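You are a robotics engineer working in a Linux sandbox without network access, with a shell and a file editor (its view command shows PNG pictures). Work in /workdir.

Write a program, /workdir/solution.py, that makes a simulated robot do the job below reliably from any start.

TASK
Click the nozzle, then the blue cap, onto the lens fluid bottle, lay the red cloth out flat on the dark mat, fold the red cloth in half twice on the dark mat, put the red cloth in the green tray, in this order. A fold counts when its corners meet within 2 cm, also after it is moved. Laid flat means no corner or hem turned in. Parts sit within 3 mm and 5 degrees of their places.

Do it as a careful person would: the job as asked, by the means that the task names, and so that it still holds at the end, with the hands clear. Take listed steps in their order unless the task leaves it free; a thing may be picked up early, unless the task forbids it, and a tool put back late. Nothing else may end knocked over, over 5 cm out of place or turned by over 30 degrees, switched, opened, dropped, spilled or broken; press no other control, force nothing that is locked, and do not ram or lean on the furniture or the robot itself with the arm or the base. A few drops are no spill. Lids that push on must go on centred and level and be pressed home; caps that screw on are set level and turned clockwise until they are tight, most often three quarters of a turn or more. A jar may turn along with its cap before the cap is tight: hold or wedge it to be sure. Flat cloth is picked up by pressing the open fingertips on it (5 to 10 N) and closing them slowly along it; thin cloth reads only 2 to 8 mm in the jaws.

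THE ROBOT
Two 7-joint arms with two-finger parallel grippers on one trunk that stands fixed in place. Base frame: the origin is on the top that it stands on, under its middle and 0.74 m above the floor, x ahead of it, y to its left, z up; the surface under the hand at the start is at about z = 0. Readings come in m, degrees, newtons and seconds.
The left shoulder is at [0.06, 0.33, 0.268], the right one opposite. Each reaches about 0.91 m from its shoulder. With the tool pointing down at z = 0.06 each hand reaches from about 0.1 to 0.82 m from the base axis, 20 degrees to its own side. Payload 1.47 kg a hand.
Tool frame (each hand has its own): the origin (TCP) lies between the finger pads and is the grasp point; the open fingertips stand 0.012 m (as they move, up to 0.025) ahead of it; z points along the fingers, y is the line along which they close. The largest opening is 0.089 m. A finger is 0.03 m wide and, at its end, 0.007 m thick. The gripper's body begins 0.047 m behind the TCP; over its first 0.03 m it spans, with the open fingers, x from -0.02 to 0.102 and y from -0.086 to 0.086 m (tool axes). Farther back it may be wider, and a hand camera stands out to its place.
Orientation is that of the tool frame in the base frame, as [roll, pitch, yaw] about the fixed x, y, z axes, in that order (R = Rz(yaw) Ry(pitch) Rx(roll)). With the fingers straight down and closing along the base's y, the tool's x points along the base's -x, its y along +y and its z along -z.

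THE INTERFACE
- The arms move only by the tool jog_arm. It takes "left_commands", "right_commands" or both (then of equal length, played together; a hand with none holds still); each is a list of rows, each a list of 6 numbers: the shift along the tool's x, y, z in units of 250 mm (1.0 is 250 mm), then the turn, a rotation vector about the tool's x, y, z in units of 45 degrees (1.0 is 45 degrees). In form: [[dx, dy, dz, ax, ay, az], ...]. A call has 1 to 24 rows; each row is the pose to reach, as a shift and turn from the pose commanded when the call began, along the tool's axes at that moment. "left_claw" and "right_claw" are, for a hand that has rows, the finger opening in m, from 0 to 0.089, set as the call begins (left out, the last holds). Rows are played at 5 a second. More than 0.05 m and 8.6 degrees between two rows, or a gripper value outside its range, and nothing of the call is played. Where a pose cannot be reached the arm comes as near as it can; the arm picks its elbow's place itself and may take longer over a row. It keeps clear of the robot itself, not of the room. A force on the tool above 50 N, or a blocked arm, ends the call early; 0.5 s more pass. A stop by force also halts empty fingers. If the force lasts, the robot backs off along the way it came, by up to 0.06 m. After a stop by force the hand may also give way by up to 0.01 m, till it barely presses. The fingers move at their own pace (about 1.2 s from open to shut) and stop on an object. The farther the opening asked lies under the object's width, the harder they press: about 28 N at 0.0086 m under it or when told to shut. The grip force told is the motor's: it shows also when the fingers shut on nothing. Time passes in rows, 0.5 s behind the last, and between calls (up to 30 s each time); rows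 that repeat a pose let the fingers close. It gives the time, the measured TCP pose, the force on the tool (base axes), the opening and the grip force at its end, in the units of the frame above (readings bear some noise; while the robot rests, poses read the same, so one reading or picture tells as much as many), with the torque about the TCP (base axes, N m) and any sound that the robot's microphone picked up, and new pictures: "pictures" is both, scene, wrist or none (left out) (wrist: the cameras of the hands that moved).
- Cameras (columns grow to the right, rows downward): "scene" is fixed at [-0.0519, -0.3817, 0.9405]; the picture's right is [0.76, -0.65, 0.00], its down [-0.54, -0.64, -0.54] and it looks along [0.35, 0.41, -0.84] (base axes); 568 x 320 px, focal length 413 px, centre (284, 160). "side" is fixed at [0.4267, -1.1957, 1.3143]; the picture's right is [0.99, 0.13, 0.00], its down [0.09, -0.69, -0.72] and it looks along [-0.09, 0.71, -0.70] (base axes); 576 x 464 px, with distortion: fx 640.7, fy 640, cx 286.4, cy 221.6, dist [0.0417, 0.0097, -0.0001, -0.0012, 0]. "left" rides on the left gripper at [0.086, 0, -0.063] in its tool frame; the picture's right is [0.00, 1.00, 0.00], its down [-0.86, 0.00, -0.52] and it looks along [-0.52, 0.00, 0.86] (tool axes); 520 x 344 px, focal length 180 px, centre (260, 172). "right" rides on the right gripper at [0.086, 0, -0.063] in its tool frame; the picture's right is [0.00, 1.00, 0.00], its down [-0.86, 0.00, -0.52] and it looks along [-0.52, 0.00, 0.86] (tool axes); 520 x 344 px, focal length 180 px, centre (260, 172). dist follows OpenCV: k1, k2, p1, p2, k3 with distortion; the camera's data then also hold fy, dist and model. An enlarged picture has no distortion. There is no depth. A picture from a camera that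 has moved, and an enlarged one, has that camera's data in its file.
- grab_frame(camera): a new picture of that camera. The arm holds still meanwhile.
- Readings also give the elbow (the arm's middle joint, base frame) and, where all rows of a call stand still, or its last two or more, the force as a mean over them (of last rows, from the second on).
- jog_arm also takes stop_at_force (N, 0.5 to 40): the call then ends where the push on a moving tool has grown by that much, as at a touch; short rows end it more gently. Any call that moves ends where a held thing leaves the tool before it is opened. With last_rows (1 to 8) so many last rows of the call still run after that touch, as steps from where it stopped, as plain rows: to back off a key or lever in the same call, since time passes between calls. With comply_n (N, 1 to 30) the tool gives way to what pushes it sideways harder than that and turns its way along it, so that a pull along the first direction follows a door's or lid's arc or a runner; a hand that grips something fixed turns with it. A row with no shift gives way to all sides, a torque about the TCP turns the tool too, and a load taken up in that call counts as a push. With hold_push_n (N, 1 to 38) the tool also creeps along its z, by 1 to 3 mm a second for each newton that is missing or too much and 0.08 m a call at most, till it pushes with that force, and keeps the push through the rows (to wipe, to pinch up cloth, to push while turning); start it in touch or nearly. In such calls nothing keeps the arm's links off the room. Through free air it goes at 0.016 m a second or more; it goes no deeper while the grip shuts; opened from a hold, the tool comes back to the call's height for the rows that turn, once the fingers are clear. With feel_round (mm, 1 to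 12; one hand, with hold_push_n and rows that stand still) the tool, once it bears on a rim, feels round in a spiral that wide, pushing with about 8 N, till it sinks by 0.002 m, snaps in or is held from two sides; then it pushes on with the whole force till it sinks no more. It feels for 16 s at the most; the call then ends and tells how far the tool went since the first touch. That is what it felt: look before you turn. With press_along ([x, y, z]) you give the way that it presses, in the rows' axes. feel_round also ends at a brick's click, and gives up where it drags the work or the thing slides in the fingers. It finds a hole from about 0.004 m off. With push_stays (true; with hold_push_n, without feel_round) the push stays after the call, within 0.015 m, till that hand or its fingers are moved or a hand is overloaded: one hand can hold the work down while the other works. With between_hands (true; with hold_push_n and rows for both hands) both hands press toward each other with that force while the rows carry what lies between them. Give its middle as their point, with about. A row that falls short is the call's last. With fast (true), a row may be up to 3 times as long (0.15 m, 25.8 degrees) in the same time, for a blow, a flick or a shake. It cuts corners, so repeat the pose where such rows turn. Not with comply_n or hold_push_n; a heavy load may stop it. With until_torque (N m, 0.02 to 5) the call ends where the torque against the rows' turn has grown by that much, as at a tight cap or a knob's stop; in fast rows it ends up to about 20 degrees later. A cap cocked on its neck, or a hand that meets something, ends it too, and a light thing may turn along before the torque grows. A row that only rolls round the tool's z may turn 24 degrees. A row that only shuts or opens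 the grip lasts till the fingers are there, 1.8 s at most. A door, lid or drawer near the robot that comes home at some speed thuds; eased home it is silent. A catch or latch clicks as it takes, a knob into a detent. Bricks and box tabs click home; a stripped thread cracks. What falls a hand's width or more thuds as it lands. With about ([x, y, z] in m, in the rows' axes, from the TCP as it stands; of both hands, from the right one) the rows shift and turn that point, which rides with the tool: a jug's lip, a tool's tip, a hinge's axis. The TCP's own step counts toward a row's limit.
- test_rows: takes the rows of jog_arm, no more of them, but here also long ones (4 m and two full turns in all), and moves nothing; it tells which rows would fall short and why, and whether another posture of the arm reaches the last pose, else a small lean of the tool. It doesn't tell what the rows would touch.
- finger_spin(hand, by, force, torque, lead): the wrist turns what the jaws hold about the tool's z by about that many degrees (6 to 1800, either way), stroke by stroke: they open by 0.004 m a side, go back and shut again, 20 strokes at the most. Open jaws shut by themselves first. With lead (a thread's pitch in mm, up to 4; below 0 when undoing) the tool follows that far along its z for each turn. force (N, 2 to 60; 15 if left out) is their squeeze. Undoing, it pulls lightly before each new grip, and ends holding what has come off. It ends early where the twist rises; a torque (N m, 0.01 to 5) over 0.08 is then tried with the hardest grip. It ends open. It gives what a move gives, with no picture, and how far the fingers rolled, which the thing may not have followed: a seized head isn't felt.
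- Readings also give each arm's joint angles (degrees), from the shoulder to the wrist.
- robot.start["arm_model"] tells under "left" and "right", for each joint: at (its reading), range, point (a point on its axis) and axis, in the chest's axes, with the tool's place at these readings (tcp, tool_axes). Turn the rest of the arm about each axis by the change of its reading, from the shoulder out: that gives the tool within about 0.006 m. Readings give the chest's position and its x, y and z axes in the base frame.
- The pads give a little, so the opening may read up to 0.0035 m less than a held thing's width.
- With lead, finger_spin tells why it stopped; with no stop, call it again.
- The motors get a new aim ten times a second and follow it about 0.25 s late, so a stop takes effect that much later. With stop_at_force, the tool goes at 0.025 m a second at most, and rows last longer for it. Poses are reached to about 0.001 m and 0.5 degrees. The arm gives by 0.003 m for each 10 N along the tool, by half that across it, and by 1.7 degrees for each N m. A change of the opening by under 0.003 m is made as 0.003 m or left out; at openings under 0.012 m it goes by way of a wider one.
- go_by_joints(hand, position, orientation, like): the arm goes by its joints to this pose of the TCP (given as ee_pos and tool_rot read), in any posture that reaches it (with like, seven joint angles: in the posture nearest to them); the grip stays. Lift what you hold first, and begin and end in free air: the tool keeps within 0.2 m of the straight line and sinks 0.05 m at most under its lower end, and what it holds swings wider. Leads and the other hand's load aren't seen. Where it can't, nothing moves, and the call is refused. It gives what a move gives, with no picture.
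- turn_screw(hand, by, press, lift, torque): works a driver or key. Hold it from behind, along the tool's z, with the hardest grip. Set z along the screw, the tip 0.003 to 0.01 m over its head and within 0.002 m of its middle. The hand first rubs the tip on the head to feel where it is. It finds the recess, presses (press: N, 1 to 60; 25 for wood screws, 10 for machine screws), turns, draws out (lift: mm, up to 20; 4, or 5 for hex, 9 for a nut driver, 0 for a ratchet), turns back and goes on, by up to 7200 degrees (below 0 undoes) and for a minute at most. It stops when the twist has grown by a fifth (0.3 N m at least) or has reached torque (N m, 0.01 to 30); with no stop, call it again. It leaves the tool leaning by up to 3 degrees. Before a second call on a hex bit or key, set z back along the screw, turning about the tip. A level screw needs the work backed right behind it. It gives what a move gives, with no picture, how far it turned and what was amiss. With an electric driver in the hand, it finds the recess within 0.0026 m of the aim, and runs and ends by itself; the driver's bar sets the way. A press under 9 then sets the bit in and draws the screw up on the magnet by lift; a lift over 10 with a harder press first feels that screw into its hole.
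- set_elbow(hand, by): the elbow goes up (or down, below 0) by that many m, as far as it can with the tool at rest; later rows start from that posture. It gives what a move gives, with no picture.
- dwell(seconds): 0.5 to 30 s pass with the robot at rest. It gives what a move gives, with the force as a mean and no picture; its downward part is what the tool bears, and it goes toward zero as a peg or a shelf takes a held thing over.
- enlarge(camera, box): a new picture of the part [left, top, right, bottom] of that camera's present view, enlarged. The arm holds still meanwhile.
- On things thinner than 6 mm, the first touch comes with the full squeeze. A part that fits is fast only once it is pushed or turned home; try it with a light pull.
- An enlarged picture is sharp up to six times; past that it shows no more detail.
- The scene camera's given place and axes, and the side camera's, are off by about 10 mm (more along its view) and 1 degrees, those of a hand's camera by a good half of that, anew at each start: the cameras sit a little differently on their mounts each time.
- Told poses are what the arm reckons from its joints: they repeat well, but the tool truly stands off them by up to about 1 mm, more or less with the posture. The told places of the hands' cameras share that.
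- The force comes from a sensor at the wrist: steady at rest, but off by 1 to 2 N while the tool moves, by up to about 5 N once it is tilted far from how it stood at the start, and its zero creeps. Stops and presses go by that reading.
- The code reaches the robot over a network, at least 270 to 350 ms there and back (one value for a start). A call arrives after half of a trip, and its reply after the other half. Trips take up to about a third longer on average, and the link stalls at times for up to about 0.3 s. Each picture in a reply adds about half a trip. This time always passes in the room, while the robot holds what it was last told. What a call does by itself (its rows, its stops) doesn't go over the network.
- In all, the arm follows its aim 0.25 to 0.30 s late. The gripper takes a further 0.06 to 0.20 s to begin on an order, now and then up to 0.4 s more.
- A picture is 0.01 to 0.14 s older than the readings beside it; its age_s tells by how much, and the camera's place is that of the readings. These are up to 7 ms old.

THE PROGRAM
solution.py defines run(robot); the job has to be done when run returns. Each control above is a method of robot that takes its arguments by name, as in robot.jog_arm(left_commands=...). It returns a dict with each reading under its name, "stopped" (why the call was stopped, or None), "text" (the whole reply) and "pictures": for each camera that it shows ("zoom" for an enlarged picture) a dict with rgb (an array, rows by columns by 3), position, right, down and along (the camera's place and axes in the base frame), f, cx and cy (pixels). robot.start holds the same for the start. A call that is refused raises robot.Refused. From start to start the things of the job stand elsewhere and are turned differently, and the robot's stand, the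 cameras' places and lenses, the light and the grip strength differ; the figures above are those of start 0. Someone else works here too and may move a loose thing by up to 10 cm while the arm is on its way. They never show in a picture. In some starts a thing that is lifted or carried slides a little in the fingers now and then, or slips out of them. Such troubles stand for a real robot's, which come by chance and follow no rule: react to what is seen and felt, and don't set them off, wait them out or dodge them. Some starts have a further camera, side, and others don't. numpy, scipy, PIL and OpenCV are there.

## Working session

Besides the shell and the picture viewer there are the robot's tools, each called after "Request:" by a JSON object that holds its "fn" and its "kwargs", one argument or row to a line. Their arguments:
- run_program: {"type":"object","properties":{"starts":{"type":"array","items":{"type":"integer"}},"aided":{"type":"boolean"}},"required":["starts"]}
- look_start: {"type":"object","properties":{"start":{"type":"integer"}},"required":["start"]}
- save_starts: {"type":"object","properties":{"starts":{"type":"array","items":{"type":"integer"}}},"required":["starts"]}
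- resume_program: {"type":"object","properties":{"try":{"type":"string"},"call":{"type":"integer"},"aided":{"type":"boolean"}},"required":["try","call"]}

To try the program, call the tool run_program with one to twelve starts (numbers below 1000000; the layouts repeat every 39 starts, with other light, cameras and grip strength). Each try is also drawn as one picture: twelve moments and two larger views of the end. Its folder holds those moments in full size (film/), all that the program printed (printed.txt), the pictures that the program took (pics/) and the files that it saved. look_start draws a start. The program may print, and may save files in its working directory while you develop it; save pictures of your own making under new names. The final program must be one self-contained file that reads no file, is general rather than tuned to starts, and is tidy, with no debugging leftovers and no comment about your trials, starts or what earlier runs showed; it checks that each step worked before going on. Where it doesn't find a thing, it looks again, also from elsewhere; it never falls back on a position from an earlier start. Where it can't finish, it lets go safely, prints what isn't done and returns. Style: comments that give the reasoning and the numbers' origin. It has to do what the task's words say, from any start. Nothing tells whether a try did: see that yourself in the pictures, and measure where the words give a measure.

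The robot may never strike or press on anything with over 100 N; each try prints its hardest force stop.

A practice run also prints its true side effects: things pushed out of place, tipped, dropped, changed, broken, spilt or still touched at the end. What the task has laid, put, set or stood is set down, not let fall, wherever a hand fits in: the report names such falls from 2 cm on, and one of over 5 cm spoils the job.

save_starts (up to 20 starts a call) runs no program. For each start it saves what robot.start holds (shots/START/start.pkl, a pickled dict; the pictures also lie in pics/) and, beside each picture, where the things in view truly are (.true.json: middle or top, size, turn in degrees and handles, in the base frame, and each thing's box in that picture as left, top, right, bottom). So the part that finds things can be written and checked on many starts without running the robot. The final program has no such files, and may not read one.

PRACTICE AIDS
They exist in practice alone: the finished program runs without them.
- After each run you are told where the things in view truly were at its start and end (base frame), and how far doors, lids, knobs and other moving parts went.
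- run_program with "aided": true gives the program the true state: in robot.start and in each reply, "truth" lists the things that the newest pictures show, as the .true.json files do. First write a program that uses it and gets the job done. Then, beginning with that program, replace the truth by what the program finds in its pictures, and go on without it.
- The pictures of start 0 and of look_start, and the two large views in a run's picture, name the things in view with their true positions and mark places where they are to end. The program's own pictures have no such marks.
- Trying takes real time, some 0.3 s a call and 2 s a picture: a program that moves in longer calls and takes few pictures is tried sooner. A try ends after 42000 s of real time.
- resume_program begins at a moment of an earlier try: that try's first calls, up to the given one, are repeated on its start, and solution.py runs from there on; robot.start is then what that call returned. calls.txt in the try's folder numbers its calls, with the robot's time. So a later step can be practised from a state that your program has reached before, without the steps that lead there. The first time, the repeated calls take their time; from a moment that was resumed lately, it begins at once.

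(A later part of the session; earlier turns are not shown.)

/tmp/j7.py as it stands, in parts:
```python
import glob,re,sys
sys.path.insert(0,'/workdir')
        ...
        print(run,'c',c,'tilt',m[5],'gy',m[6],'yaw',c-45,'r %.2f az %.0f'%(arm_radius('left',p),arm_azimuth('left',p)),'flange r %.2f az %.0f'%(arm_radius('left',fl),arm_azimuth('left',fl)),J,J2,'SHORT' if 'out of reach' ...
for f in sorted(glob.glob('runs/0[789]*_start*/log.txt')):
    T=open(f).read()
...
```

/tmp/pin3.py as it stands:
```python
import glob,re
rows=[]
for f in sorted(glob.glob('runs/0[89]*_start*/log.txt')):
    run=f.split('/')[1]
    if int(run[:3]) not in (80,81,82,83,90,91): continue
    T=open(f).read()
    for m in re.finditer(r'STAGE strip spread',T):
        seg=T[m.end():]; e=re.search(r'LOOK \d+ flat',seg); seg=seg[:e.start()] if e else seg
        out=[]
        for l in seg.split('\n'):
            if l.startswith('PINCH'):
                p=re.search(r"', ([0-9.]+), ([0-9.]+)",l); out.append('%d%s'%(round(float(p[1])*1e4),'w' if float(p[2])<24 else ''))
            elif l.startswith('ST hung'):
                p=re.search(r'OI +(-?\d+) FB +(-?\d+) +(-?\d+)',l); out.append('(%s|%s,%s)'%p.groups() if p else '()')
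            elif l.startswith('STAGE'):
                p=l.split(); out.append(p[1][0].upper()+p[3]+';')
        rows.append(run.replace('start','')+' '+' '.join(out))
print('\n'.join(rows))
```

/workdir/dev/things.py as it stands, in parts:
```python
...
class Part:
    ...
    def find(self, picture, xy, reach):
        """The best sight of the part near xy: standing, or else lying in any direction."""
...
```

Request:
{"fn": "run_program", "kwargs": {
  "starts": [43,50,53,57,58,62,64,104,67,71,30,113],
  "aided": true
}}

```text
start 43: the program ran to its end; ended at 683 s after 398 calls; force stops 0; side effects: none; picture: runs/109_start43/film.png
truly, at the start (base frame, m): lens fluid bottle middle [0.334, -0.086, 0.037], turned -135.0 degrees; white dropper nozzle middle [0.213, -0.155, 0.014], turned 49.0 degrees; blue dropper cap middle [0.15, -0.017, 0.01], turned 162.0 degrees; red cloth middle [0.255, -0.299, 0.017], its own corners [[0.171, -0.231, 0.006], [0.192, -0.301, 0.001], [0.268, -0.43, 0.001], [0.379, -0.32, 0.003]], 28% lying open; dark mat top [0.405, 0.18, 0.0], turned 90.0 degrees; cloth tray top [0.546, -0.214, 0.004], turned -85.0 degrees; green tray middle [0.546, -0.214, 0.011], turned -85.0 degrees
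truly, at the end (base frame, m): lens fluid bottle middle [0.332, -0.082, 0.037], turned -138.0 degrees; white dropper nozzle middle [0.332, -0.082, 0.08], turned 10.0 degrees; blue dropper cap middle [0.332, -0.082, 0.088], turned -174.0 degrees; red cloth middle [0.552, -0.205, 0.007], its own corners [[0.496, -0.124, 0.011], [0.507, -0.123, 0.005], [0.513, -0.119, 0.008], [0.499, -0.12, 0.005]], 27% lying open; dark mat top [0.405, 0.18, 0.0], turned 90.0 degrees; cloth tray top [0.546, -0.214, 0.004], turned -85.0 degrees; folded green t-shirt middle [0.305, 0.551, 0.03], turned -89.0 degrees; folded orange t-shirt middle [0.311, 0.557, 0.01], turned -91.0 degrees; pegged wooden platter middle [0.305, -0.62, 0.019], turned -90.0 degrees; nylon glide ring middle [0.12, -0.545, 0.006], turned 90.0 degrees; green tray middle [0.546, -0.214, 0.011], turned -85.0 degrees; small yellow t-shirt middle [0.588, 0.57, 0.035], its own corners (two of the hem, then the upper outer ends) [[0.491, 0.549, 0.002], [0.581, 0.535, 0.001], [0.66, 0.5, 0.001], [0.554, 0.668, 0.001]], the middle of its top edge [0.686, 0.609, 0.008], 23% lying open; brass collar middle [0.12, -0.635, 0.004], turned 90.0 degrees
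| flat6 S6 P28! P20 T18! t683

start 50: the program ran to its end; ended at 1394 s after 732 calls; force stops 0; side effects: none; picture: runs/109_start50/film.png
truly, at the start (base frame, m): lens fluid bottle middle [0.405, -0.056, 0.037], turned -34.0 degrees; white dropper nozzle middle [0.264, -0.058, 0.014], turned -104.0 degrees; blue dropper cap middle [0.316, -0.09, 0.01], turned 132.0 degrees; red cloth middle [0.303, -0.249, 0.016], its own corners [[0.217, -0.185, 0.01], [0.269, -0.231, 0.001], [0.283, -0.377, 0.001], [0.428, -0.242, 0.001]], 31% lying open; dark mat top [0.405, 0.23, 0.0], turned 90.0 degrees; cloth tray top [0.576, -0.104, 0.004], turned -89.0 degrees; green tray middle [0.576, -0.104, 0.011], turned -89.0 degrees; pegged wooden platter middle [0.305, -0.57, 0.019], turned -90.0 degrees
truly, at the end (base frame, m): lens fluid bottle middle [0.408, -0.06, 0.037], turned -33.0 degrees; white dropper nozzle middle [0.408, -0.06, 0.08], turned -179.0 degrees; blue dropper cap middle [0.408, -0.06, 0.088], turned 9.0 degrees; red cloth middle [0.424, 0.115, 0.003], its own corners [[0.493, 0.029, 0.003], [0.464, 0.035, 0.009], [0.456, 0.034, 0.001], [0.49, 0.041, 0.003]], 29% lying open; dark mat top [0.405, 0.23, 0.0], turned 90.0 degrees; cloth tray top [0.576, -0.104, 0.004], turned -89.0 degrees; folded green t-shirt middle [0.305, 0.601, 0.03], turned -89.0 degrees; folded orange t-shirt middle [0.311, 0.607, 0.01], turned -91.0 degrees; pegged wooden platter middle [0.305, -0.57, 0.019], turned -90.0 degrees; nylon glide ring middle [0.12, -0.495, 0.006], turned 90.0 degrees; small yellow t-shirt middle [0.588, 0.62, 0.035], its own corners (two of the hem, then the upper outer ends) [[0.491, 0.599, 0.002], [0.581, 0.585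, 0.001], [0.66, 0.55, 0.001], [0.554, 0.718, 0.001]], the middle of its top edge [0.686, 0.659, 0.008], 23% lying open; brass collar middle [0.12, -0.585, 0.004], turned 90.0 degrees
Trying again: the second fold is askew
Stopped: time. Not done: lay the cloth out flat; fold the cloth twice; put the cloth in the tray.
| flat20 S2 P50! P42! P40! P37! P37! P37! t1394

start 53: the program ran to its end; ended at 1059 s after 570 calls; force stops 0; side effects: none; picture: runs/109_start53/film.png
truly, at the start (base frame, m): lens fluid bottle middle [0.359, -0.193, 0.037], turned 107.0 degrees; white dropper nozzle middle [0.349, -0.125, 0.014], turned 120.0 degrees; blue dropper cap middle [0.094, -0.091, 0.01], turned 68.0 degrees; red cloth middle [0.303, -0.299, 0.016], its own corners [[0.217, -0.235, 0.01], [0.269, -0.281, 0.001], [0.283, -0.427, 0.001], [0.428, -0.292, 0.001]], 31% lying open; dark mat top [0.405, 0.18, 0.0], turned 90.0 degrees; cloth tray top [0.564, -0.127, 0.004], turned -91.0 degrees; green tray middle [0.564, -0.127, 0.011], turned -91.0 degrees; pegged wooden platter middle [0.305, -0.62, 0.019], turned -90.0 degrees; nylon glide ring middle [0.12, -0.545, 0.006], turned 90.0 degrees
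truly, at the end (base frame, m): lens fluid bottle middle [0.355, -0.19, 0.037], turned 110.0 degrees; white dropper nozzle middle [0.355, -0.19, 0.08], turned 72.0 degrees; blue dropper cap middle [0.355, -0.19, 0.088], turned 9.0 degrees; red cloth middle [0.571, -0.111, 0.007], its own corners [[0.51, -0.049, 0.035], [0.502, -0.035, 0.01], [0.512, -0.036, 0.008], [0.508, -0.04, 0.007]], 27% lying open; dark mat top [0.405, 0.18, 0.0], turned 90.0 degrees; cloth tray top [0.564, -0.127, 0.004], turned -91.0 degrees; folded green t-shirt middle [0.305, 0.551, 0.03], turned -89.0 degrees; folded orange t-shirt middle [0.311, 0.557, 0.01], turned -91.0 degrees; pegged wooden platter middle [0.305, -0.62, 0.019], turned -90.0 degrees; nylon glide ring middle [0.12, -0.545, 0.006], turned 90.0 degrees; small yellow t-shirt middle [0.588, 0.57, 0.035], its own corners (two of the hem, then the upper outer ends) [[0.491, 0.549, 0.002], [0.581, 0.535, 0.001], [0.66, 0.5, 0.001], [0.554, 0.668, 0.001]], the middle of its top edge [0.686, 0.609, 0.008], 23% lying open; brass collar middle [0.12, -0.635, 0.004], turned 90.0 degrees
| flat18 S19 P13 P50 T30 t1058

start 57: the program ran to its end; ended at 582 s after 351 calls; force stops 1, the hardest at 50 N; side effects: none; picture: runs/109_start57/film.png
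truly, at the start (base frame, m): lens fluid bottle middle [0.341, -0.112, 0.037], turned -85.0 degrees; white dropper nozzle middle [0.18, -0.125, 0.014], turned 11.0 degrees; blue dropper cap middle [0.226, -0.144, 0.01], turned 95.0 degrees; red cloth middle [0.303, -0.299, 0.016], its own corners [[0.217, -0.235, 0.01], [0.269, -0.281, 0.001], [0.283, -0.427, 0.001], [0.428, -0.292, 0.001]], 31% lying open; dark mat top [0.405, 0.18, 0.0], turned 90.0 degrees; cloth tray top [0.546, -0.173, 0.004], turned -80.0 degrees; pegged wooden platter middle [0.305, -0.62, 0.019], turned -90.0 degrees; green tray middle [0.546, -0.173, 0.011], turned -80.0 degrees; nylon glide ring middle [0.12, -0.545, 0.006], turned 90.0 degrees
truly, at the end (base frame, m): lens fluid bottle middle [0.34, -0.109, 0.037], turned -86.0 degrees; white dropper nozzle middle [0.34, -0.109, 0.08], turned 50.0 degrees; blue dropper cap middle [0.34, -0.109, 0.088], turned 62.0 degrees; red cloth middle [0.548, -0.163, 0.007], its own corners [[0.481, -0.091, 0.006], [0.475, -0.094, 0.006], [0.474, -0.096, 0.006], [0.481, -0.097, 0.005]], 26% lying open; dark mat top [0.405, 0.18, 0.0], turned 90.0 degrees; cloth tray top [0.546, -0.173, 0.004], turned -80.0 degrees; folded green t-shirt middle [0.305, 0.551, 0.03], turned -89.0 degrees; folded orange t-shirt middle [0.311, 0.556, 0.01], turned -91.0 degrees; pegged wooden platter middle [0.305, -0.62, 0.019], turned -90.0 degrees; nylon glide ring middle [0.12, -0.545, 0.006], turned 90.0 degrees; small yellow t-shirt middle [0.589, 0.57, 0.035], its own corners (two of the hem, then the upper outer ends) [[0.491, 0.548, 0.002], [0.581, 0.534, 0.001], [0.66, 0.499, 0.001], [0.554, 0.668, 0.001]], the middle of its top edge [0.686, 0.609, 0.008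], 23% lying open; green tray middle [0.546, -0.173, 0.011], turned -80.0 degrees; brass collar middle [0.12, -0.635, 0.004], turned 90.0 degrees
| flat5 S5 P22 P16 T9 t582

start 58: the program ran to its end; ended at 678 s after 387 calls; force stops 0; side effects: none; picture: runs/109_start58/film.png
truly, at the start (base frame, m): lens fluid bottle middle [0.21, -0.084, 0.037], turned 160.0 degrees; white dropper nozzle middle [0.317, -0.089, 0.014], turned 106.0 degrees; blue dropper cap middle [0.065, -0.077, 0.01], turned 168.0 degrees; red cloth middle [0.282, -0.295, 0.016], its own corners [[0.199, -0.232, 0.001], [0.243, -0.3, 0.003], [0.268, -0.424, 0.001], [0.416, -0.324, 0.001]], 31% lying open; dark mat top [0.405, 0.18, 0.0], turned 90.0 degrees; cloth tray top [0.569, -0.175, 0.004], turned -67.0 degrees; pegged wooden platter middle [0.305, -0.62, 0.019], turned -90.0 degrees; green tray middle [0.569, -0.175, 0.011], turned -67.0 degrees
truly, at the end (base frame, m): lens fluid bottle middle [0.206, -0.084, 0.037], turned 163.0 degrees; white dropper nozzle middle [0.206, -0.084, 0.081], turned 124.0 degrees; blue dropper cap middle [0.206, -0.084, 0.089], turned -92.0 degrees; red cloth middle [0.574, -0.165, 0.008], its own corners [[0.573, -0.066, 0.007], [0.567, -0.067, 0.011], [0.556, -0.07, 0.005], [0.575, -0.068, 0.005]], 27% lying open; dark mat top [0.405, 0.18, 0.0], turned 90.0 degrees; cloth tray top [0.569, -0.175, 0.004], turned -67.0 degrees; folded green t-shirt middle [0.305, 0.551, 0.03], turned -89.0 degrees; folded orange t-shirt middle [0.311, 0.557, 0.01], turned -91.0 degrees; pegged wooden platter middle [0.305, -0.62, 0.019], turned -90.0 degrees; nylon glide ring middle [0.12, -0.545, 0.006], turned 90.0 degrees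; small yellow t-shirt middle [0.588, 0.57, 0.035], its own corners (two of the hem, then the upper outer ends) [[0.491, 0.549, 0.002], [0.581, 0.535, 0.001], [0.66, 0.5, 0.001], [0.554, 0.668, 0.001]], the middle of its top edge [0.686, 0.609, 0.008], 23% lying open; green tray middle [0.569, -0.175, 0.011], turned -67.0 degrees; brass collar middle [0.12, -0.635, 0.004], turned 90.0 degrees
| flat6 S5 P19! P14! P14! T19! t678

start 62: the program ran to its end; ended at 949 s after 515 calls; force stops 0; side effects: none; picture: runs/109_start62/film.png
truly, at the start (base frame, m): lens fluid bottle middle [0.256, -0.204, 0.037], turned -105.0 degrees; white dropper nozzle middle [0.064, -0.095, 0.014], turned 48.0 degrees; blue dropper cap middle [0.098, -0.164, 0.01], turned -107.0 degrees; red cloth middle [0.302, -0.399, 0.016], its own corners [[0.217, -0.335, 0.01], [0.269, -0.381, 0.001], [0.283, -0.527, 0.001], [0.417, -0.387, 0.001]], 30% lying open; dark mat top [0.405, 0.08, 0.0], turned 90.0 degrees; cloth tray top [0.528, -0.346, 0.004], turned -90.0 degrees; pegged wooden platter middle [0.305, -0.72, 0.019], turned -90.0 degrees; nylon glide ring middle [0.12, -0.645, 0.006], turned 90.0 degrees; green tray middle [0.528, -0.346, 0.011], turned -90.0 degrees; brass collar middle [0.12, -0.735, 0.004], turned 90.0 degrees
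truly, at the end (base frame, m): lens fluid bottle middle [0.252, -0.201, 0.037], turned -104.0 degrees; white dropper nozzle middle [0.252, -0.201, 0.08], turned 106.0 degrees; blue dropper cap middle [0.252, -0.201, 0.088], turned -163.0 degrees; red cloth middle [0.523, -0.338, 0.007], its own corners [[0.45, -0.269, 0.01], [0.449, -0.275, 0.011], [0.448, -0.279, 0.005], [0.45, -0.276, 0.012]], 27% lying open; dark mat top [0.405, 0.08, 0.0], turned 90.0 degrees; cloth tray top [0.528, -0.346, 0.004], turned -90.0 degrees; folded green t-shirt middle [0.305, 0.451, 0.03], turned -89.0 degrees; folded orange t-shirt middle [0.311, 0.457, 0.01], turned -91.0 degrees; green tray middle [0.528, -0.346, 0.011], turned -90.0 degrees; small yellow t-shirt middle [0.588, 0.47, 0.035], its own corners (two of the hem, then the upper outer ends) [[0.491, 0.449, 0.002], [0.581, 0.435, 0.001], [0.66, 0.4, 0.001], [0.554, 0.568, 0.001]], the middle of its top edge [0.686, 0.509, 0.008], 23% lying open; nylon glide ring middle [0.12, -0.645, 0.006], turned 90.0 degrees; pegged wooden platter middle [0.305, -0.72, 0.019], turned -90.0 degrees
| flat14 S10 P34! P14 T11 t949

start 64: the program ran to its end; ended at 1310 s after 695 calls; force stops 0; side effects: none; picture: runs/109_start64/film.png
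truly, at the start (base frame, m): lens fluid bottle middle [0.306, -0.036, 0.037], turned 66.0 degrees; white dropper nozzle middle [0.059, 0.089, 0.014], turned 155.0 degrees; blue dropper cap middle [0.316, -0.115, 0.01], turned -132.0 degrees; red cloth middle [0.221, -0.227, 0.017], its own corners [[0.149, -0.159, 0.001], [0.181, -0.246, 0.001], [0.21, -0.346, 0.001], [0.339, -0.263, 0.001]], 28% lying open; dark mat top [0.355, 0.23, 0.0], turned 90.0 degrees; cloth tray top [0.515, -0.124, 0.004], turned -70.0 degrees; green tray middle [0.515, -0.124, 0.011], turned -70.0 degrees
truly, at the end (base frame, m): lens fluid bottle middle [0.304, -0.037, 0.037], turned 67.0 degrees; white dropper nozzle middle [0.304, -0.037, 0.08], turned 117.0 degrees; blue dropper cap middle [0.304, -0.037, 0.088], turned -22.0 degrees; red cloth middle [0.519, -0.117, 0.008], its own corners [[0.501, -0.024, 0.005], [0.507, -0.017, 0.013], [0.511, -0.016, 0.012], [0.52, -0.02, 0.005]], 26% lying open; dark mat top [0.355, 0.23, 0.0], turned 90.0 degrees; cloth tray top [0.515, -0.124, 0.004], turned -70.0 degrees; folded green t-shirt middle [0.255, 0.601, 0.03], turned -89.0 degrees; folded orange t-shirt middle [0.261, 0.607, 0.01], turned -91.0 degrees; pegged wooden platter middle [0.255, -0.57, 0.019], turned -90.0 degrees; small yellow t-shirt middle [0.538, 0.62, 0.035], its own corners (two of the hem, then the upper outer ends) [[0.441, 0.599, 0.002], [0.531, 0.585, 0.001], [0.61, 0.549, 0.001], [0.504, 0.718, 0.001]], the middle of its top edge [0.636, 0.659, 0.008], 23% lying open; nylon glide ring middle [0.07, -0.495, 0.006], turned 90.0 degrees; green tray middle [0.515, -0.124, 0.011], turned -70.0 degrees; brass collar middle [0.07, -0.585, 0.004], turned 90.0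 degrees
Trying again: the second fold is askew
| flat4 S16 P69! | flat10 S10 P40! P29! P23! P23! P20! T19 t1310

start 104: the program ran to its end; ended at 634 s after 351 calls; force stops 0; side effects: none; picture: runs/109_start104/film.png
truly, at the start (base frame, m): lens fluid bottle middle [0.131, -0.023, 0.037], turned 113.0 degrees; white dropper nozzle middle [0.32, -0.08, 0.014], turned 135.0 degrees; blue dropper cap middle [0.187, -0.176, 0.01], turned 23.0 degrees; red cloth middle [0.303, -0.299, 0.016], its own corners [[0.217, -0.235, 0.01], [0.269, -0.281, 0.001], [0.283, -0.427, 0.001], [0.428, -0.292, 0.001]], 31% lying open; dark mat top [0.405, 0.18, 0.0], turned 90.0 degrees; cloth tray top [0.537, -0.179, 0.004], turned -77.0 degrees; green tray middle [0.537, -0.179, 0.011], turned -77.0 degrees
truly, at the end (base frame, m): lens fluid bottle middle [0.128, -0.021, 0.037], turned 113.0 degrees; white dropper nozzle middle [0.128, -0.021, 0.08], turned 139.0 degrees; blue dropper cap middle [0.128, -0.021, 0.088], turned 11.0 degrees; red cloth middle [0.542, -0.174, 0.007], its own corners [[0.466, -0.111, 0.005], [0.464, -0.112, 0.01], [0.463, -0.114, 0.011], [0.466, -0.118, 0.005]], 27% lying open; dark mat top [0.405, 0.18, 0.0], turned 90.0 degrees; cloth tray top [0.541, -0.19, 0.004], turned -78.0 degrees; folded green t-shirt middle [0.305, 0.551, 0.03], turned -89.0 degrees; folded orange t-shirt middle [0.311, 0.557, 0.01], turned -91.0 degrees; pegged wooden platter middle [0.305, -0.62, 0.019], turned -90.0 degrees; nylon glide ring middle [0.12, -0.545, 0.006], turned 90.0 degrees; green tray middle [0.541, -0.19, 0.011], turned -78.0 degrees; small yellow t-shirt middle [0.588, 0.57, 0.035], its own corners (two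 of the hem, then the upper outer ends) [[0.491, 0.549, 0.002], [0.581, 0.535, 0.001], [0.66, 0.5, 0.001], [0.554, 0.668, 0.001]], the middle of its top edge [0.686, 0.609, 0.008], 23% lying open; brass collar middle [0.12, -0.635, 0.004], turned 90.0 degrees
| flat5 S5 P22! P21! P18! T8 t634

start 67: the program ran to its end; ended at 1307 s after 710 calls; force stops 0; side effects: none; picture: runs/109_start67/film.png
truly, at the start (base frame, m): lens fluid bottle middle [0.222, -0.048, 0.037], turned 12.0 degrees; white dropper nozzle middle [0.257, -0.113, 0.014], turned -81.0 degrees; blue dropper cap middle [0.113, -0.085, 0.01], turned -26.0 degrees; red cloth middle [0.253, -0.249, 0.016], its own corners [[0.167, -0.185, 0.01], [0.219, -0.231, 0.001], [0.233, -0.377, 0.001], [0.378, -0.242, 0.001]], 31% lying open; dark mat top [0.355, 0.23, 0.0], turned 90.0 degrees; cloth tray top [0.527, -0.166, 0.004], turned -95.0 degrees; green tray middle [0.527, -0.166, 0.011], turned -95.0 degrees; pegged wooden platter middle [0.255, -0.57, 0.019], turned -90.0 degrees
truly, at the end (base frame, m): lens fluid bottle middle [0.224, -0.053, 0.037], turned 10.0 degrees; white dropper nozzle middle [0.224, -0.054, 0.08], turned 48.0 degrees; blue dropper cap middle [0.224, -0.054, 0.088], turned -45.0 degrees; red cloth middle [0.408, 0.189, 0.003], its own corners [[0.527, 0.033, 0.001], [0.497, 0.279, 0.001], [0.289, 0.341, 0.001], [0.261, 0.071, 0.011]], 87% lying open; dark mat top [0.355, 0.23, 0.0], turned 90.0 degrees; cloth tray top [0.501, -0.126, 0.004], turned -78.0 degrees; folded green t-shirt middle [0.255, 0.601, 0.03], turned -89.0 degrees; folded orange t-shirt middle [0.261, 0.607, 0.01], turned -91.0 degrees; pegged wooden platter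 middle [0.255, -0.57, 0.019], turned -90.0 degrees; small yellow t-shirt middle [0.538, 0.62, 0.035], its own corners (two of the hem, then the upper outer ends) [[0.441, 0.599, 0.002], [0.531, 0.585, 0.001], [0.61, 0.549, 0.001], [0.504, 0.718, 0.001]], the middle of its top edge [0.636, 0.659, 0.008], 23% lying open; nylon glide ring middle [0.07, -0.495, 0.006], turned 90.0 degrees; green tray middle [0.501, -0.126, 0.011], turned -78.0 degrees; brass collar middle [0.07, -0.585, 0.004], turned 90.0 degrees
truly, parts that move: window handle turns from 0 (shut) to 90 (open) degrees: 0 at the start, 0 to 0 on the way, 0 at the end
Trying again: the packet has slipped on its way to the tray
Stopped: time. Not done: lay the cloth out flat; fold the cloth twice; put the cloth in the tray.
| flat9 S10 P32! P24! P24! P21! P19! T29! T29! T29! T29! T92! t1307

start 71: the program ran to its end; ended at 678 s after 374 calls; force stops 0; side effects: none; picture: runs/109_start71/film.png
truly, at the start (base frame, m): lens fluid bottle middle [0.325, -0.105, 0.037], turned 75.0 degrees; white dropper nozzle middle [0.085, -0.093, 0.014], turned 83.0 degrees; blue dropper cap middle [0.314, -0.189, 0.01], turned -108.0 degrees; red cloth middle [0.303, -0.299, 0.016], its own corners [[0.217, -0.235, 0.01], [0.269, -0.281, 0.001], [0.283, -0.427, 0.001], [0.428, -0.292, 0.001]], 31% lying open; dark mat top [0.405, 0.18, 0.0], turned 90.0 degrees; cloth tray top [0.538, -0.16, 0.004], turned -99.0 degrees; pegged wooden platter middle [0.305, -0.62, 0.019], turned -90.0 degrees; red spindle knob middle [0.12, -0.715, 0.01], turned 90.0 degrees; brass collar middle [0.12, -0.635, 0.004], turned 90.0 degrees; grey lens cup middle [0.12, -0.805, 0.011], turned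 90.0 degrees; nylon glide ring middle [0.12, -0.545, 0.006], turned 90.0 degrees; iron carousel foot middle [0.315, -0.875, 0.042], turned -90.0 degrees; green tray middle [0.538, -0.16, 0.011], turned -99.0 degrees; blue-taped lens middle [0.215, -1.04, 0.029], turned -80.0 degrees
truly, at the end (base frame, m): lens fluid bottle middle [0.324, -0.11, 0.037], turned 79.0 degrees; white dropper nozzle middle [0.324, -0.11, 0.08], turned 57.0 degrees; blue dropper cap middle [0.324, -0.11, 0.088], turned -93.0 degrees; red cloth middle [0.539, -0.147, 0.007], its own corners [[0.485, -0.065, 0.006], [0.478, -0.068, 0.006], [0.476, -0.071, 0.007], [0.481, -0.073, 0.005]], 26% lying open; dark mat top [0.405, 0.18, 0.0], turned 90.0 degrees; cloth tray top [0.538, -0.16, 0.004], turned -99.0 degrees; folded green t-shirt middle [0.305, 0.551, 0.03], turned -89.0 degrees; folded orange t-shirt middle [0.311, 0.556, 0.01], turned -91.0 degrees; pegged wooden platter middle [0.305, -0.62, 0.019], turned -90.0 degrees; nylon glide ring middle [0.12, -0.545, 0.006], turned 90.0 degrees; small yellow t-shirt middle [0.589, 0.57, 0.035], its own corners (two of the hem, then the upper outer ends) [[0.491, 0.548, 0.002], [0.581, 0.534, 0.001], [0.66, 0.499, 0.001], [0.554, 0.668, 0.001]], the middle of its top edge [0.686, 0.609, 0.008], 23% lying open; green tray middle [0.538, -0.16, 0.011], turned -99.0 degrees; brass collar middle [0.12, -0.635, 0.004], turned 90.0 degrees
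| flat4 S5 P31! P22! P22! P21! T11! t678

start 30: the program ran to its end; ended at 1155 s after 638 calls; force stops 0; side effects: none; picture: runs/109_start30/film.png
truly, at the start (base frame, m): lens fluid bottle middle [0.123, -0.231, 0.037], turned -6.0 degrees; white dropper nozzle middle [0.243, -0.155, 0.014], turned 179.0 degrees; blue dropper cap middle [0.093, -0.019, 0.01], turned 173.0 degrees; red cloth middle [0.27, -0.357, 0.017], its own corners [[0.2, -0.29, 0.006], [0.227, -0.347, 0.001], [0.264, -0.483, 0.001], [0.262, -0.361, 0.033]], 22% lying open; dark mat top [0.405, 0.13, 0.0], turned 90.0 degrees; cloth tray top [0.446, -0.148, 0.004], turned -100.0 degrees; green tray middle [0.446, -0.148, 0.011], turned -100.0 degrees; pegged wooden platter middle [0.305, -0.67, 0.019], turned -90.0 degrees
truly, at the end (base frame, m): lens fluid bottle middle [0.125, -0.233, 0.037], turned -5.0 degrees; white dropper nozzle middle [0.125, -0.233, 0.08], turned -167.0 degrees; blue dropper cap middle [0.125, -0.233, 0.088], turned -167.0 degrees; red cloth middle [0.443, -0.139, 0.007], its own corners [[0.374, -0.067, 0.009], [0.397, -0.075, 0.007], [0.387, -0.055, 0.005], [0.382, -0.068, 0.005]], 27% lying open; dark mat top [0.405, 0.13, 0.0], turned 90.0 degrees; cloth tray top [0.441, -0.14, 0.004], turned -96.0 degrees; folded green t-shirt middle [0.305, 0.501, 0.03], turned -89.0 degrees; folded orange t-shirt middle [0.311, 0.507, 0.01], turned -91.0 degrees; green tray middle [0.441, -0.14, 0.011], turned -96.0 degrees; small yellow t-shirt middle [0.588, 0.52, 0.035], its own corners (two of the hem, then the upper outer ends) [[0.491, 0.499, 0.002], [0.581, 0.485, 0.001], [0.66, 0.45, 0.001], [0.554, 0.618, 0.001]], the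 middle of its top edge [0.686, 0.559, 0.008], 23% lying open; pegged wooden platter middle [0.305, -0.67, 0.019], turned -90.0 degrees; nylon glide ring middle [0.12, -0.595, 0.006], turned 90.0 degrees
| flat15 S24 P31! P23! P24! P24! P24! T25! T24! t1155

start 113: the program ran to its end; ended at 1310 s after 727 calls; force stops 0; side effects: none; picture: runs/109_start113/film.png
truly, at the start (base frame, m): lens fluid bottle middle [0.37, -0.113, 0.037], turned -103.0 degrees; white dropper nozzle middle [0.28, -0.043, 0.014], turned -37.0 degrees; blue dropper cap middle [0.242, -0.115, 0.01], turned -2.0 degrees; red cloth middle [0.27, -0.26, 0.018], its own corners [[0.191, -0.195, 0.001], [0.169, -0.271, 0.001], [0.256, -0.396, 0.001], [0.375, -0.234, 0.001]], 31% lying open; dark mat top [0.405, 0.23, 0.0], turned 90.0 degrees; cloth tray top [0.572, -0.105, 0.004], turned -72.0 degrees; pegged wooden platter middle [0.305, -0.57, 0.019], turned -90.0 degrees; red spindle knob middle [0.12, -0.665, 0.01], turned 90.0 degrees; iron carousel foot middle [0.315, -0.825, 0.042], turned -90.0 degrees; brass collar middle [0.12, -0.585, 0.004], turned 90.0 degrees; grey lens cup middle [0.12, -0.755, 0.011], turned 90.0 degrees; green tray middle [0.572, -0.105, 0.011], turned -72.0 degrees; nylon glide ring middle [0.12, -0.495, 0.006], turned 90.0 degrees; yellow-taped lens middle [0.315, -0.99, 0.024], turned -70.0 degrees; blue-taped lens middle [0.215, -0.99, 0.029], turned -80.0 degrees
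truly, at the end (base frame, m): lens fluid bottle middle [0.371, -0.116, 0.037], turned -104.0 degrees; white dropper nozzle middle [0.371, -0.116, 0.08], turned -98.0 degrees; blue dropper cap middle [0.371, -0.116, 0.088], turned -39.0 degrees; red cloth middle [0.581, -0.089, 0.008], its own corners [[0.513, -0.016, 0.016], [0.52, -0.016, 0.013], [0.51, -0.026, 0.005], [0.512, -0.02, 0.014]], 25% lying open; dark mat top [0.405, 0.23, 0.0], turned 90.0 degrees; cloth tray top [0.572, -0.105, 0.004], turned -72.0 degrees; folded green t-shirt middle [0.305, 0.601, 0.03], turned -89.0 degrees; folded orange t-shirt middle [0.311, 0.606, 0.01], turned -91.0 degrees; pegged wooden platter middle [0.305, -0.57, 0.019], turned -90.0 degrees; nylon glide ring middle [0.12, -0.495, 0.006], turned 90.0 degrees; small yellow t-shirt middle [0.589, 0.62, 0.035], its own corners (two of the hem, then the upper outer ends) [[0.491, 0.598, 0.002], [0.581, 0.584, 0.001], [0.66, 0.549, 0.001], [0.554, 0.718, 0.001]], the middle of its top edge [0.686, 0.659, 0.008], 23% lying open; brass collar middle [0.12, -0.585, 0.004], turned 90.0 degrees
Trying again: the second fold is askew
| flat9 S23 P32! P79! | flat7 S9 P23! P24! P22! P22! T16 t1310
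```

```bash
cd /workdir; sed -i 's/runs\/0\[89\]\*_start/runs\/*_start/; s/if int(run\[:3\]) not in (80,81,82,83,90,91): continue/if run[:3] not in sys.argv[1:]: continue/; s/^import glob,re$/import glob,re,sys/' /tmp/pin3.py; cp /tmp/pin3.py tools/; python3 tools/pin3.py 109; grep -B3 -A1 -m1 "hardest at 50" runs/109_start57/log.txt | cut -c1-260; grep -c "out of reach\|set_elbow" runs/109*/log.txt | tr '\n' ' '; python3 /tmp/j7.py | grep "^109"; sed -i 's/0\[789\]\*_start/109*_start/' /tmp/j7.py; python3 /tmp/j7.py | grep "^109"; cat tools/seq.py
```

```text
109_104 31w (8|13,8) P22; 43w (3|10,11) P21; 27 (3|6,10) P18; 27 (2|6,3) T8;
109_113 20 (15|10,9) P32; 15 (64|3,8) P79;
109_113 29w (9|-3,-7) P23; 48w (11|-15,-5) P24; 33 (12|-10,1) P22; 33 (10|-9,3) P22; 33 (11|-7,4) T16;
109_30 31w (11|1,-1) P31; 27 (12|8,5) P23; 27 (11|11,6) P24; 27 (10|10,7) P24; 27 (12|9,6) P24; 39w (10|10,8) T25; 27 (10|12,5) T24;
109_43 44w (9|10,13) P28; 27 (5|13,9) P20; 27 (4|14,11) T18;
109_50 14 65 29 (8|30,23) P50; 47w (7|23,13) P42; 29 (5|20,12) P40; 29 (3|22,11) P37; 36w (4|20,10) P37; 36w (3|25,19) P37;
109_53 23 (12|7,0) P13; 29 (5|3,3) P50; 29 (-3|-8,4) T30;
109_57 25 (11|7,4) P22; 29 (10|7,13) P16; 47w (4|3,6) T9;
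109_58 37w (8|-8,-4) P19; 39w (10|-6,1) P14; 28 (9|-1,3) P14; 28 (9|-4,3) T19;
109_62 44w (5|-7,-18) P34; 30 (4|4,-5) P14; 30 (4|4,-1) T11;
109_64 15 20 (44|3,20) P69;
109_64 35w (12|-5,-12) P40; 45w (12|-12,-10) P29; 27 (14|-9,-0) P23; 32 (11|-16,-1) P23; 27 (11|-2,3) P20; 32 (9|-10,3) T19;
109_67 23 (10|-0,0) P32; 50w (16|-3,-6) P24; 43w (18|-6,-5) P24; 26 (17|-4,-0) P21; 26 (13|0,2) P19; 40w (20|-8,-3) T29; 0w T29; 0w T29; 0w T29; 17 (47|-72,-13) T92;
109_71 39w (8|18,11) P31; 28 (5|14,11) P22; 28 (6|8,12) P22; 28 (4|10,10) P21; 28 (2|10,9) T11;
  #94 jog_arm t126.9 real139 {} | r n1 [0.3407, -0.1139, 0.1067] F[-4.2, -3.8, 25.2] w0.0173 g1.3 J[44, -11, -7, 151, -2, 39, 2] 
  #95 jog_arm t127.9 real141 {} | r n1 [0.3408, -0.1138, 0.1065] F[-4.9, -4.6, 27.0] w0.0173 g1.8 J[44, -11, -7, 151, -2, 39, 2] 
  #96 jog_arm t129.0 real142 {} | r n1 [0.3411, -0.114, 0.1061] F[-4.8, -4.2, 28.7] w0.0173 g2.7 J[44, -11, -7, 151, -2, 39, 2] 
  #97 jog_arm t130.1 real143 {} | r n1 [0.3408, -0.1137, 0.1033] F[-0.8, 0.2, 4.0] w0.0181 g1.9 J[44, -10, -7, 151, -2, 39, 2] heard: snap / stops so far: 1, the hardest at 50 N / stopped in row 1 (right hand): the force on the tool passed its limit at 50 N (t
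  #98 jog_arm t131.3 real145 {} | r n2 [0.3416, -0.1138, 0.1031] F[-0.4, -0.3, 0.9] w0.0156 g0.6 J[44, -10, -7, 151, -1, 39, 1] stops so far: 1, the hardest at 50 N
runs/109_start104/log.txt:0 runs/109_start113/log.txt:0 runs/109_start30/log.txt:0 runs/109_start43/log.txt:2 runs/109_start50/log.txt:0 runs/109_start53/log.txt:0 runs/109_start57/log.txt:0 runs/109_start58/log.txt:0 runs/109_start62/log.txt:0 runs/109_start64/log.txt:0 runs/109_start67/log.txt:0 runs/109_start71/log.txt:0 109_start11 -177 ('0.002', '27.8', '0.002', '27.9') ('23', 'True', '5.4')
109_start30 -178 ('0.002', '28.1', '0.002', '28.1') ('24', 'True', '4.2')
109_start50 -176 ('0.0022', '28.1', '0.0022', '16.5') ('2', 'True', '3.8')
109_start53 97 ('0.002', '27.8', '0.002', '27.9') ('19', 'True', '1.8')
109_start64 90 ('0.002', '23.9', '0.002', '27.4') ('16', 'True', '9.8')
import sys,glob,cv2,os,numpy as np
# seq.py run pattern width cols [starts]: wrapped rows per start
w=int(sys.argv[3]); cols=int(sys.argv[4]); only=sys.argv[5].split(',') if len(sys.argv)>5 else None; rows=[]
for d in sorted(glob.glob(f'/workdir/runs/{sys.argv[1]}*'),key=lambda d:(len(d),d)):
    s=d.split('start')[-1]
    if only and s not in only: continue
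    r=[]
    for f in sorted(sum((glob.glob(d+'/'+p) for p in sys.argv[2].split(',')),[]),key=lambda f:(os.path.basename(f)[2:4],os.path.getmtime(f)))[:int(os.environ.get('N',99))]:
        im=cv2.imread(f); im=cv2.resize(im,(w,w*im.shape[0]//im.shape[1]),interpolation=cv2.INTER_AREA)
        cv2.putText(im,s+' '+os.path.basename(f)[2:-4],(4,14),0,0.42,(0,255,255),1); r.append(im)
    for i in range(0,len(r),cols):
        q=r[i:i+cols]; h=max(x.shape[0] for x in q); rows.append(np.hstack([np.pad(x,((0,h-x.shape[0]),(0,0),(0,0))) for x in q]))
W=max(r.shape[1] for r in rows)
cv2.imwrite('/workdir/views/s.png',np.vstack([np.pad(r,((0,0),(0,W-r.shape[1]),(0,0))) for r in rows]))
```

```bash
cd /workdir && cat > tools/hf.py <<'E'
import glob,re,collections,sys,numpy as np
D=collections.defaultdict(list); N=r' +(-?\d+)'
pat=lambda t:r'ST %s +way'%t+N*4+r' \| u'+N*4+r' \| z'+N*4+r' \| OI'+N+' FB'+N*2+r' \| ptp'+N+' spread'+N
for f in sorted(glob.glob('runs/*_start*/log.txt')):
    run=f.split('/')[1]
    if int(run[:3])<90 or 91<int(run[:3])<109: continue
    T=open(f).read()
    for m in re.finditer(r'PACKET room (\S+) Place\(middle=array\(\[(.*?)\]\), course=(-?\d+), face=(-?\d), tilt=(\d+), floor=([0-9.]+), lead=(?:np.float64\()?([0-9.]+)',T):
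        seg=T[m.end():]; seg=seg[:seg.find('LOOK')]; first='OFF before' in seg
        h=re.search(pat('hung'),seg); e=re.search(pat('free'),seg)
        if not(e and h): continue
        h=np.array(h.groups(),int); e=np.array(e.groups(),int)
        if h[15]<30: D[(m[4],m[5],m[6],first)].append(np.r_[h[12:16],e[12:16]-h[12:16],np.ptp(e[:4]),e[16]])
        if run[:3] in sys.argv[1:]: print(run[9:].ljust(4),'F' if first else 'T' if m[6]!='0.0' else ' ','c%4s t%2s l%.2f'%(m[3],m[5],float(m[7])),'hung u',h[4:8],'z',h[8:12],'free way',e[:4],'u',e[4:8],'z',e[8:12],e[16])
for k,v in sorted(D.items()): v=np.array(v); print(k,len(v),'hung OI FB FB ptp | change | way spread',np.median(v,axis=0))
E
python3 tools/hf.py 109
```

```text
104  F c 100 t10 l0.00 hung u [  8   2 -11   0] z [-2 -1  2  1] free way [ 4  2 -5 -1] u [  7   7 -12  -2] z [ 0  4 -1 -2] 22
104    c 100 t10 l0.00 hung u [ 7  3 -7 -4] z [-3  2  0  1] free way [ 3  0 -3  0] u [  9   7 -11  -5] z [ 0  5 -1 -2] 21
104    c 100 t10 l0.00 hung u [ 7  1 -4 -4] z [-2  3 -1  1] free way [ 3 -1 -3  0] u [ 8  5 -9 -4] z [ 0  4 -3 -3] 18
104  T c -35 t35 l0.00 hung u [ 3  2 -4 -1] z [-2  3 -1 -1] free way [-1  3 -1 -2] u [ 3 -3 -1  1] z [-3 -3  3  2] 8
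113  F c 110 t10 l0.00 hung u [ 12  -2 -13   3] z [-4 -1 -4 10] free way [  8   8   1 -17] u [ 10  -6 -15  11] z [-4  3  0 -1] 32
113    c 110 t10 l0.00 hung u [ 36 -30 -33  28] z [-9  6  1  4] free way [ 3  0  0 -2] u [ 40 -35 -38  33] z [ 0  0  0 -2] 79
113  F c 110 t10 l0.00 hung u [ 1 -6 -3  8] z [-3 -1  5 -2] free way [-1  5 -6  2] u [ 8 -9 -8 10] z [-2  8 -4 -4] 23
113    c 110 t10 l0.00 hung u [  3 -13   2   8] z [-1  2  3 -3] free way [ 3  0 -6  3] u [  4 -11  -4  11] z [-3  7 -3 -3] 24
113    c 110 t10 l0.00 hung u [  6 -11  -1   6] z [ 1  1  2 -3] free way [ 3  0 -6  3] u [  6 -11  -4   8] z [-3  8 -2 -3] 22
113    c 110 t10 l0.00 hung u [  6 -10  -1   4] z [ 0  2  1 -4] free way [ 1 -1 -5  4] u [  7 -10  -4   6] z [-3 10 -3 -4] 22
113  T c -45 t20 l0.00 hung u [ 8 -9 -2  4] z [ 1  2  1 -3] free way [ 2  2 -1 -3] u [ 7 -7 -2  2] z [ 1 -7  2  4] 16
30   F c 120 t10 l0.00 hung u [ 5 -5 -6  6] z [-6 -3 -5 15] free way [  9   7   1 -18] u [ 5 -7 -9 11] z [ 0  2 -3  1] 31
30     c 120 t10 l0.00 hung u [  9  -2 -10   4] z [-6 -4 -5 14] free way [  9   4   2 -14] u [  7  -3 -11   6] z [ 0  4 -4 -1] 23
30     c 120 t10 l0.00 hung u [  9   0 -11   2] z [-6 -2 -6 14] free way [  8   4   2 -15] u [  8   0 -12   4] z [ 1  4 -4 -1] 24
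30     c 120 t10 l0.00 hung u [  9   0 -10   2] z [-7 -2 -5 13] free way [  8   4   3 -15] u [  8  -1 -12   4] z [ 1  5 -4 -1] 24
30     c 120 t10 l0.00 hung u [  9  -2 -10   3] z [-6 -1 -6 14] free way [  9   3   2 -15] u [ 6 -2 -7  3] z [ 1  6 -6 -2] 24
30   T c -55 t35 l0.00 hung u [  9   0 -10   1] z [-6 -2 -6 14] free way [-7  0 -4 11] u [10 -2 -8  0] z [-5 -5 12 -3] 25
30   T c -55 t35 l0.00 hung u [  8   1 -11   2] z [-7 -3 -4 13] free way [-8  0 -6 14] u [ 8 -3 -9  5] z [-1 -1  2  1] 24
43   F c 100 t10 l0.01 hung u [ 11   1 -10  -2] z [-2  1  3 -3] free way [ 3  4 -7  0] u [ 12   6 -14  -4] z [-2  3 -3  1] 28
43     c 100 t10 l0.01 hung u [ 7  4 -9 -2] z [ 0  0  2 -2] free way [ 1  3 -4  0] u [  9   5 -10  -4] z [-2  4 -4  1] 20
43   T c -60 t 5 l0.00 hung u [ 7  5 -9 -3] z [ 0  0  1 -1] free way [ 2  3 -2 -4] u [ 9  2 -8 -3] z [ 1 -2  4 -2] 18
50   F c 130 t10 l0.00 hung u [ 16  11 -19  -8] z [-13   0   8   4] free way [ 15   2 -13  -5] u [ 19  11 -23  -7] z [ 2 -2 -2  2] 50
50     c 130 t10 l0.00 hung u [ 10   8 -15  -3] z [-16  -3  13   6] free way [ 16   6 -15  -6] u [ 12   7 -16  -4] z [ 1 -2 -3  3] 42
50     c 130 t10 l0.00 hung u [  9   8 -13  -3] z [-14  -2  10   7] free way [ 16   5 -14  -7] u [ 10  10 -16  -5] z [ 0 -1 -3  3] 40
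50     c 130 t10 l0.00 hung u [  7   9 -13  -4] z [-15  -3  11   8] free way [ 16   4 -13  -7] u [  8  11 -14  -5] z [ 0  0 -2  4] 37
50     c 130 t10 l0.00 hung u [  7   8 -12  -3] z [-15  -3  10   8] free way [ 16   5 -13  -8] u [  8  11 -14  -5] z [-1 -1 -3  4] 37
50     c 130 t10 l0.00 hung u [ 11  11 -14  -8] z [-14  -1   9   7] free way [ 15   4 -12  -8] u [ 10  15 -16  -9] z [-1 -1 -3  5] 37
53   F c 130 t10 l0.00 hung u [ 6 -2 -9  6] z [-2  1  4 -3] free way [ 3  2 -6  1] u [ 5 -3 -3  1] z [ 2  5 -5 -2] 13
53     c 135 t10 l0.00 hung u [ 4 -1 -4  1] z [-1  2  2 -3] free way [ 10   9 -31  11] u [-2 -7 18 -9] z [0 1 0 0] 50
53   T c -45 t35 l0.00 hung u [ 1 -2  5 -4] z [-4 -2 12 -7] free way [ 0  0  8 -8] u [ 6  0 -5 -1] z [-7 -8 20 -5] 30
57   F c 100 t10 l0.00 hung u [ 8 -2 -9  3] z [-2  1  1  2] free way [ 5  4 -7 -2] u [  7   4 -12   1] z [0 0 0 0] 22
57     c 100 t10 l0.00 hung u [12 -2 -9 -2] z [-3  1  2  0] free way [ 5  3 -6 -2] u [ 4  0 -7  3] z [0 1 0 0] 16
57   T c -50 t 5 l0.00 hung u [ 5  0 -4 -1] z [-2  3  0  0] free way [-1  4 -1 -2] u [ 5  1 -4 -2] z [ 0 -1  0  0] 9
58   F c 115 t10 l0.00 hung u [ 2 -8  0  6] z [-3 -2  4  0] free way [ 5  3 -6 -2] u [ 2 -9 -2  9] z [ 1 -1 -2  1] 19
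58     c 115 t10 l0.00 hung u [ 5 -8 -2  5] z [-2 -2  3  0] free way [ 3  2 -5  0] u [ 4 -7 -4  7] z [ 3  0 -3  0] 14
58     c 115 t10 l0.00 hung u [ 6 -5 -4  3] z [-1 -2  2  0] free way [ 3  1 -4  0] u [ 6 -5 -5  5] z [ 3  1 -3 -1] 14
58   T c -90 t35 l0.00 hung u [ 6 -6 -2  3] z [-1 -1  2  1] free way [ 0  2 -1 -2] u [  7 -12  -1   5] z [-2 -2  4  0] 19
62   F c -45 t35 l0.00 hung u [-7 -6  1 11] z [ 0  2  2 -4] free way [ 12   2  -5 -10] u [-10 -13   7  15] z [ 4 -2  0 -2] 34
62     c -45 t35 l0.00 hung u [-1  0 -4  4] z [ 3 -1  2 -5] free way [ 6  1 -1 -6] u [-2 -2  0  5] z [ 3 -6  3  1] 14
62   T c -45 t35 l0.00 hung u [ 1  0 -4  3] z [ 1 -1  4 -4] free way [ 0  2  1 -4] u [ 0 -4  0  5] z [ 1 -4  3  1] 11
64   F c 110 t10 l0.00 hung u [ 32 -21 -24  12] z [-11   1  15  -6] free way [ 13   7 -10 -10] u [ 25 -19 -37  32] z [0 0 0 0] 69
64   F c 110 t10 l0.00 hung u [ 0 -8 -3 12] z [-5  6  2 -2] free way [ 7  0 -5 -1] u [  6 -21  -2  18] z [-1  7 -3 -3] 40
64     c 110 t10 l0.00 hung u [  1 -12   0  11] z [-5  6  2 -3] free way [ 6 -2 -4  1] u [  4 -15  -1  11] z [-1  8 -4 -4] 29
64     c 110 t10 l0.00 hung u [  7 -11  -2   7] z [-4  5  1 -2] free way [ 4 -3 -3  2] u [  7 -11  -2   6] z [-1 10 -5 -5] 23
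64     c 110 t10 l0.00 hung u [  5 -14   3   6] z [-4  5  1 -3] free way [ 4 -3 -3  2] u [  5 -11   1   5] z [-1 10 -5 -5] 23
64     c 110 t10 l0.00 hung u [ 7 -6 -5  4] z [-4  5  0 -3] free way [ 4 -2 -3  1] u [ 8 -8 -3  3] z [ 0 10 -5 -5] 20
64   T c -90 t20 l0.00 hung u [ 6 -9  1  3] z [-3  5  0 -2] free way [ 1  5 -2 -3] u [10 -9 -3  1] z [-4 -4  4  3] 19
67   F c 130 t10 l0.02 hung u [ 5 -5 -5  5] z [-1  1  4 -2] free way [  5   5 -10  -1] u [  8  -6 -16  14] z [-2  0 -2  4] 32
67     c 130 t10 l0.02 hung u [  5 -10  -7  11] z [-3  1  3 -1] free way [ 4  2 -7  1] u [  5 -10  -8  13] z [-2  0 -2  4] 24
67     c 130 t10 l0.02 hung u [  6 -12  -6  12] z [-2  1  2 -2] free way [ 4  0 -7  3] u [  8 -12  -8  12] z [ 0 -1 -1  3] 24
67     c 130 t10 l0.02 hung u [  8 -11  -6   9] z [-3  4  3 -3] free way [ 5 -1 -7  3] u [  9 -10  -9  10] z [0 0 0 0] 21
67     c 130 t10 l0.02 hung u [ 7 -7 -7  6] z [-2  3  2 -3] free way [ 4  0 -7  3] u [ 7 -7 -9  9] z [ 0  1 -1  0] 19
67   T c -50 t35 l0.00 hung u [  9 -14  -6  12] z [-3  3  2 -3] free way [-1  2  1 -2] u [ 10 -16  -5  12] z [-1 -1  1  0] 29
67   T c -35 t35 l0.00 hung u [ 17 -59  12  30] z [-20   9  28 -16] free way [ 25 -35  10   0] u [ 27 -43 -15  30] z [-6  4  7 -5] 92
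71   F c 125 t10 l0.00 hung u [ 10   5 -13  -1] z [-4  0  4  1] free way [ 5  3 -6 -1] u [  9   9 -20   2] z [0 0 0 0] 31
71     c 125 t10 l0.00 hung u [  8   5 -10  -3] z [-2  2  0  1] free way [ 4  1 -4 -1] u [  8   9 -12  -5] z [-1  0 -1  1] 22
71     c 125 t10 l0.00 hung u [ 9  1 -7 -3] z [-2  4 -1 -1] free way [ 4  0 -3  0] u [  9   7 -12  -5] z [-1  0  0  2] 22
71     c 125 t10 l0.00 hung u [ 7  3 -7 -3] z [-3  4 -1 -1] free way [ 4 -1 -4  0] u [  8   9 -11  -5] z [-1  0  0  2] 21
71   T c -55 t35 l0.00 hung u [ 6  4 -6 -3] z [-3  4 -1 -1] free way [-1  4 -1 -2] u [ 7 -1 -4 -1] z [ 0 -1  1  0] 11
('-1', '10', '0.0', False) 30 hung OI FB FB ptp | change | way spread [10.   6.5  5.5 19.   1.   2.   1.   2.5 10.5 23. ]
('-1', '10', '0.0', True) 11 hung OI FB FB ptp | change | way spread [10.  7.  0. 16.  3.  2.  0.  5. 11. 28.]
('-1', '35', '0.0', False) 17 hung OI FB FB ptp | change | way spread [ 6.  8.  6. 15.  0.  4.  1.  0.  7. 18.]
('-1', '35', '0.0', True) 16 hung OI FB FB ptp | change | way spread [ 8.   4.5 -0.5 17.5  0.   3.   0.  -0.5  7.  19.5]
('1', '20', '0.0', False) 2 hung OI FB FB ptp | change | way spread [ 5.  15.5  1.  15.5  0.5 -4.   3.  -1.5 52.  53. ]
('1', '20', '0.004', False) 5 hung OI FB FB ptp | change | way spread [ 5.  1.  3. 15. -1. -1.  2. -1.  8. 16.]
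('1', '35', '0.0', False) 10 hung OI FB FB ptp | change | way spread [ 6.5  1.5 -0.5 14.5  3.  -4.5  3.   4.5 10.5 19. ]
('1', '35', '0.0', True) 1 hung OI FB FB ptp | change | way spread [  5.  -7. -18.  18.   1. -14.  -7.  10.  22.  34.]
('1', '35', '0.004', False) 17 hung OI FB FB ptp | change | way spread [ 6.  6.  3. 12.  2. -6.  1.  0.  7. 14.]
('1', '5', '0.004', False) 5 hung OI FB FB ptp | change | way spread [ 4.  7.  7.  9.  0.  0.  2.  0.  7. 17.]
```

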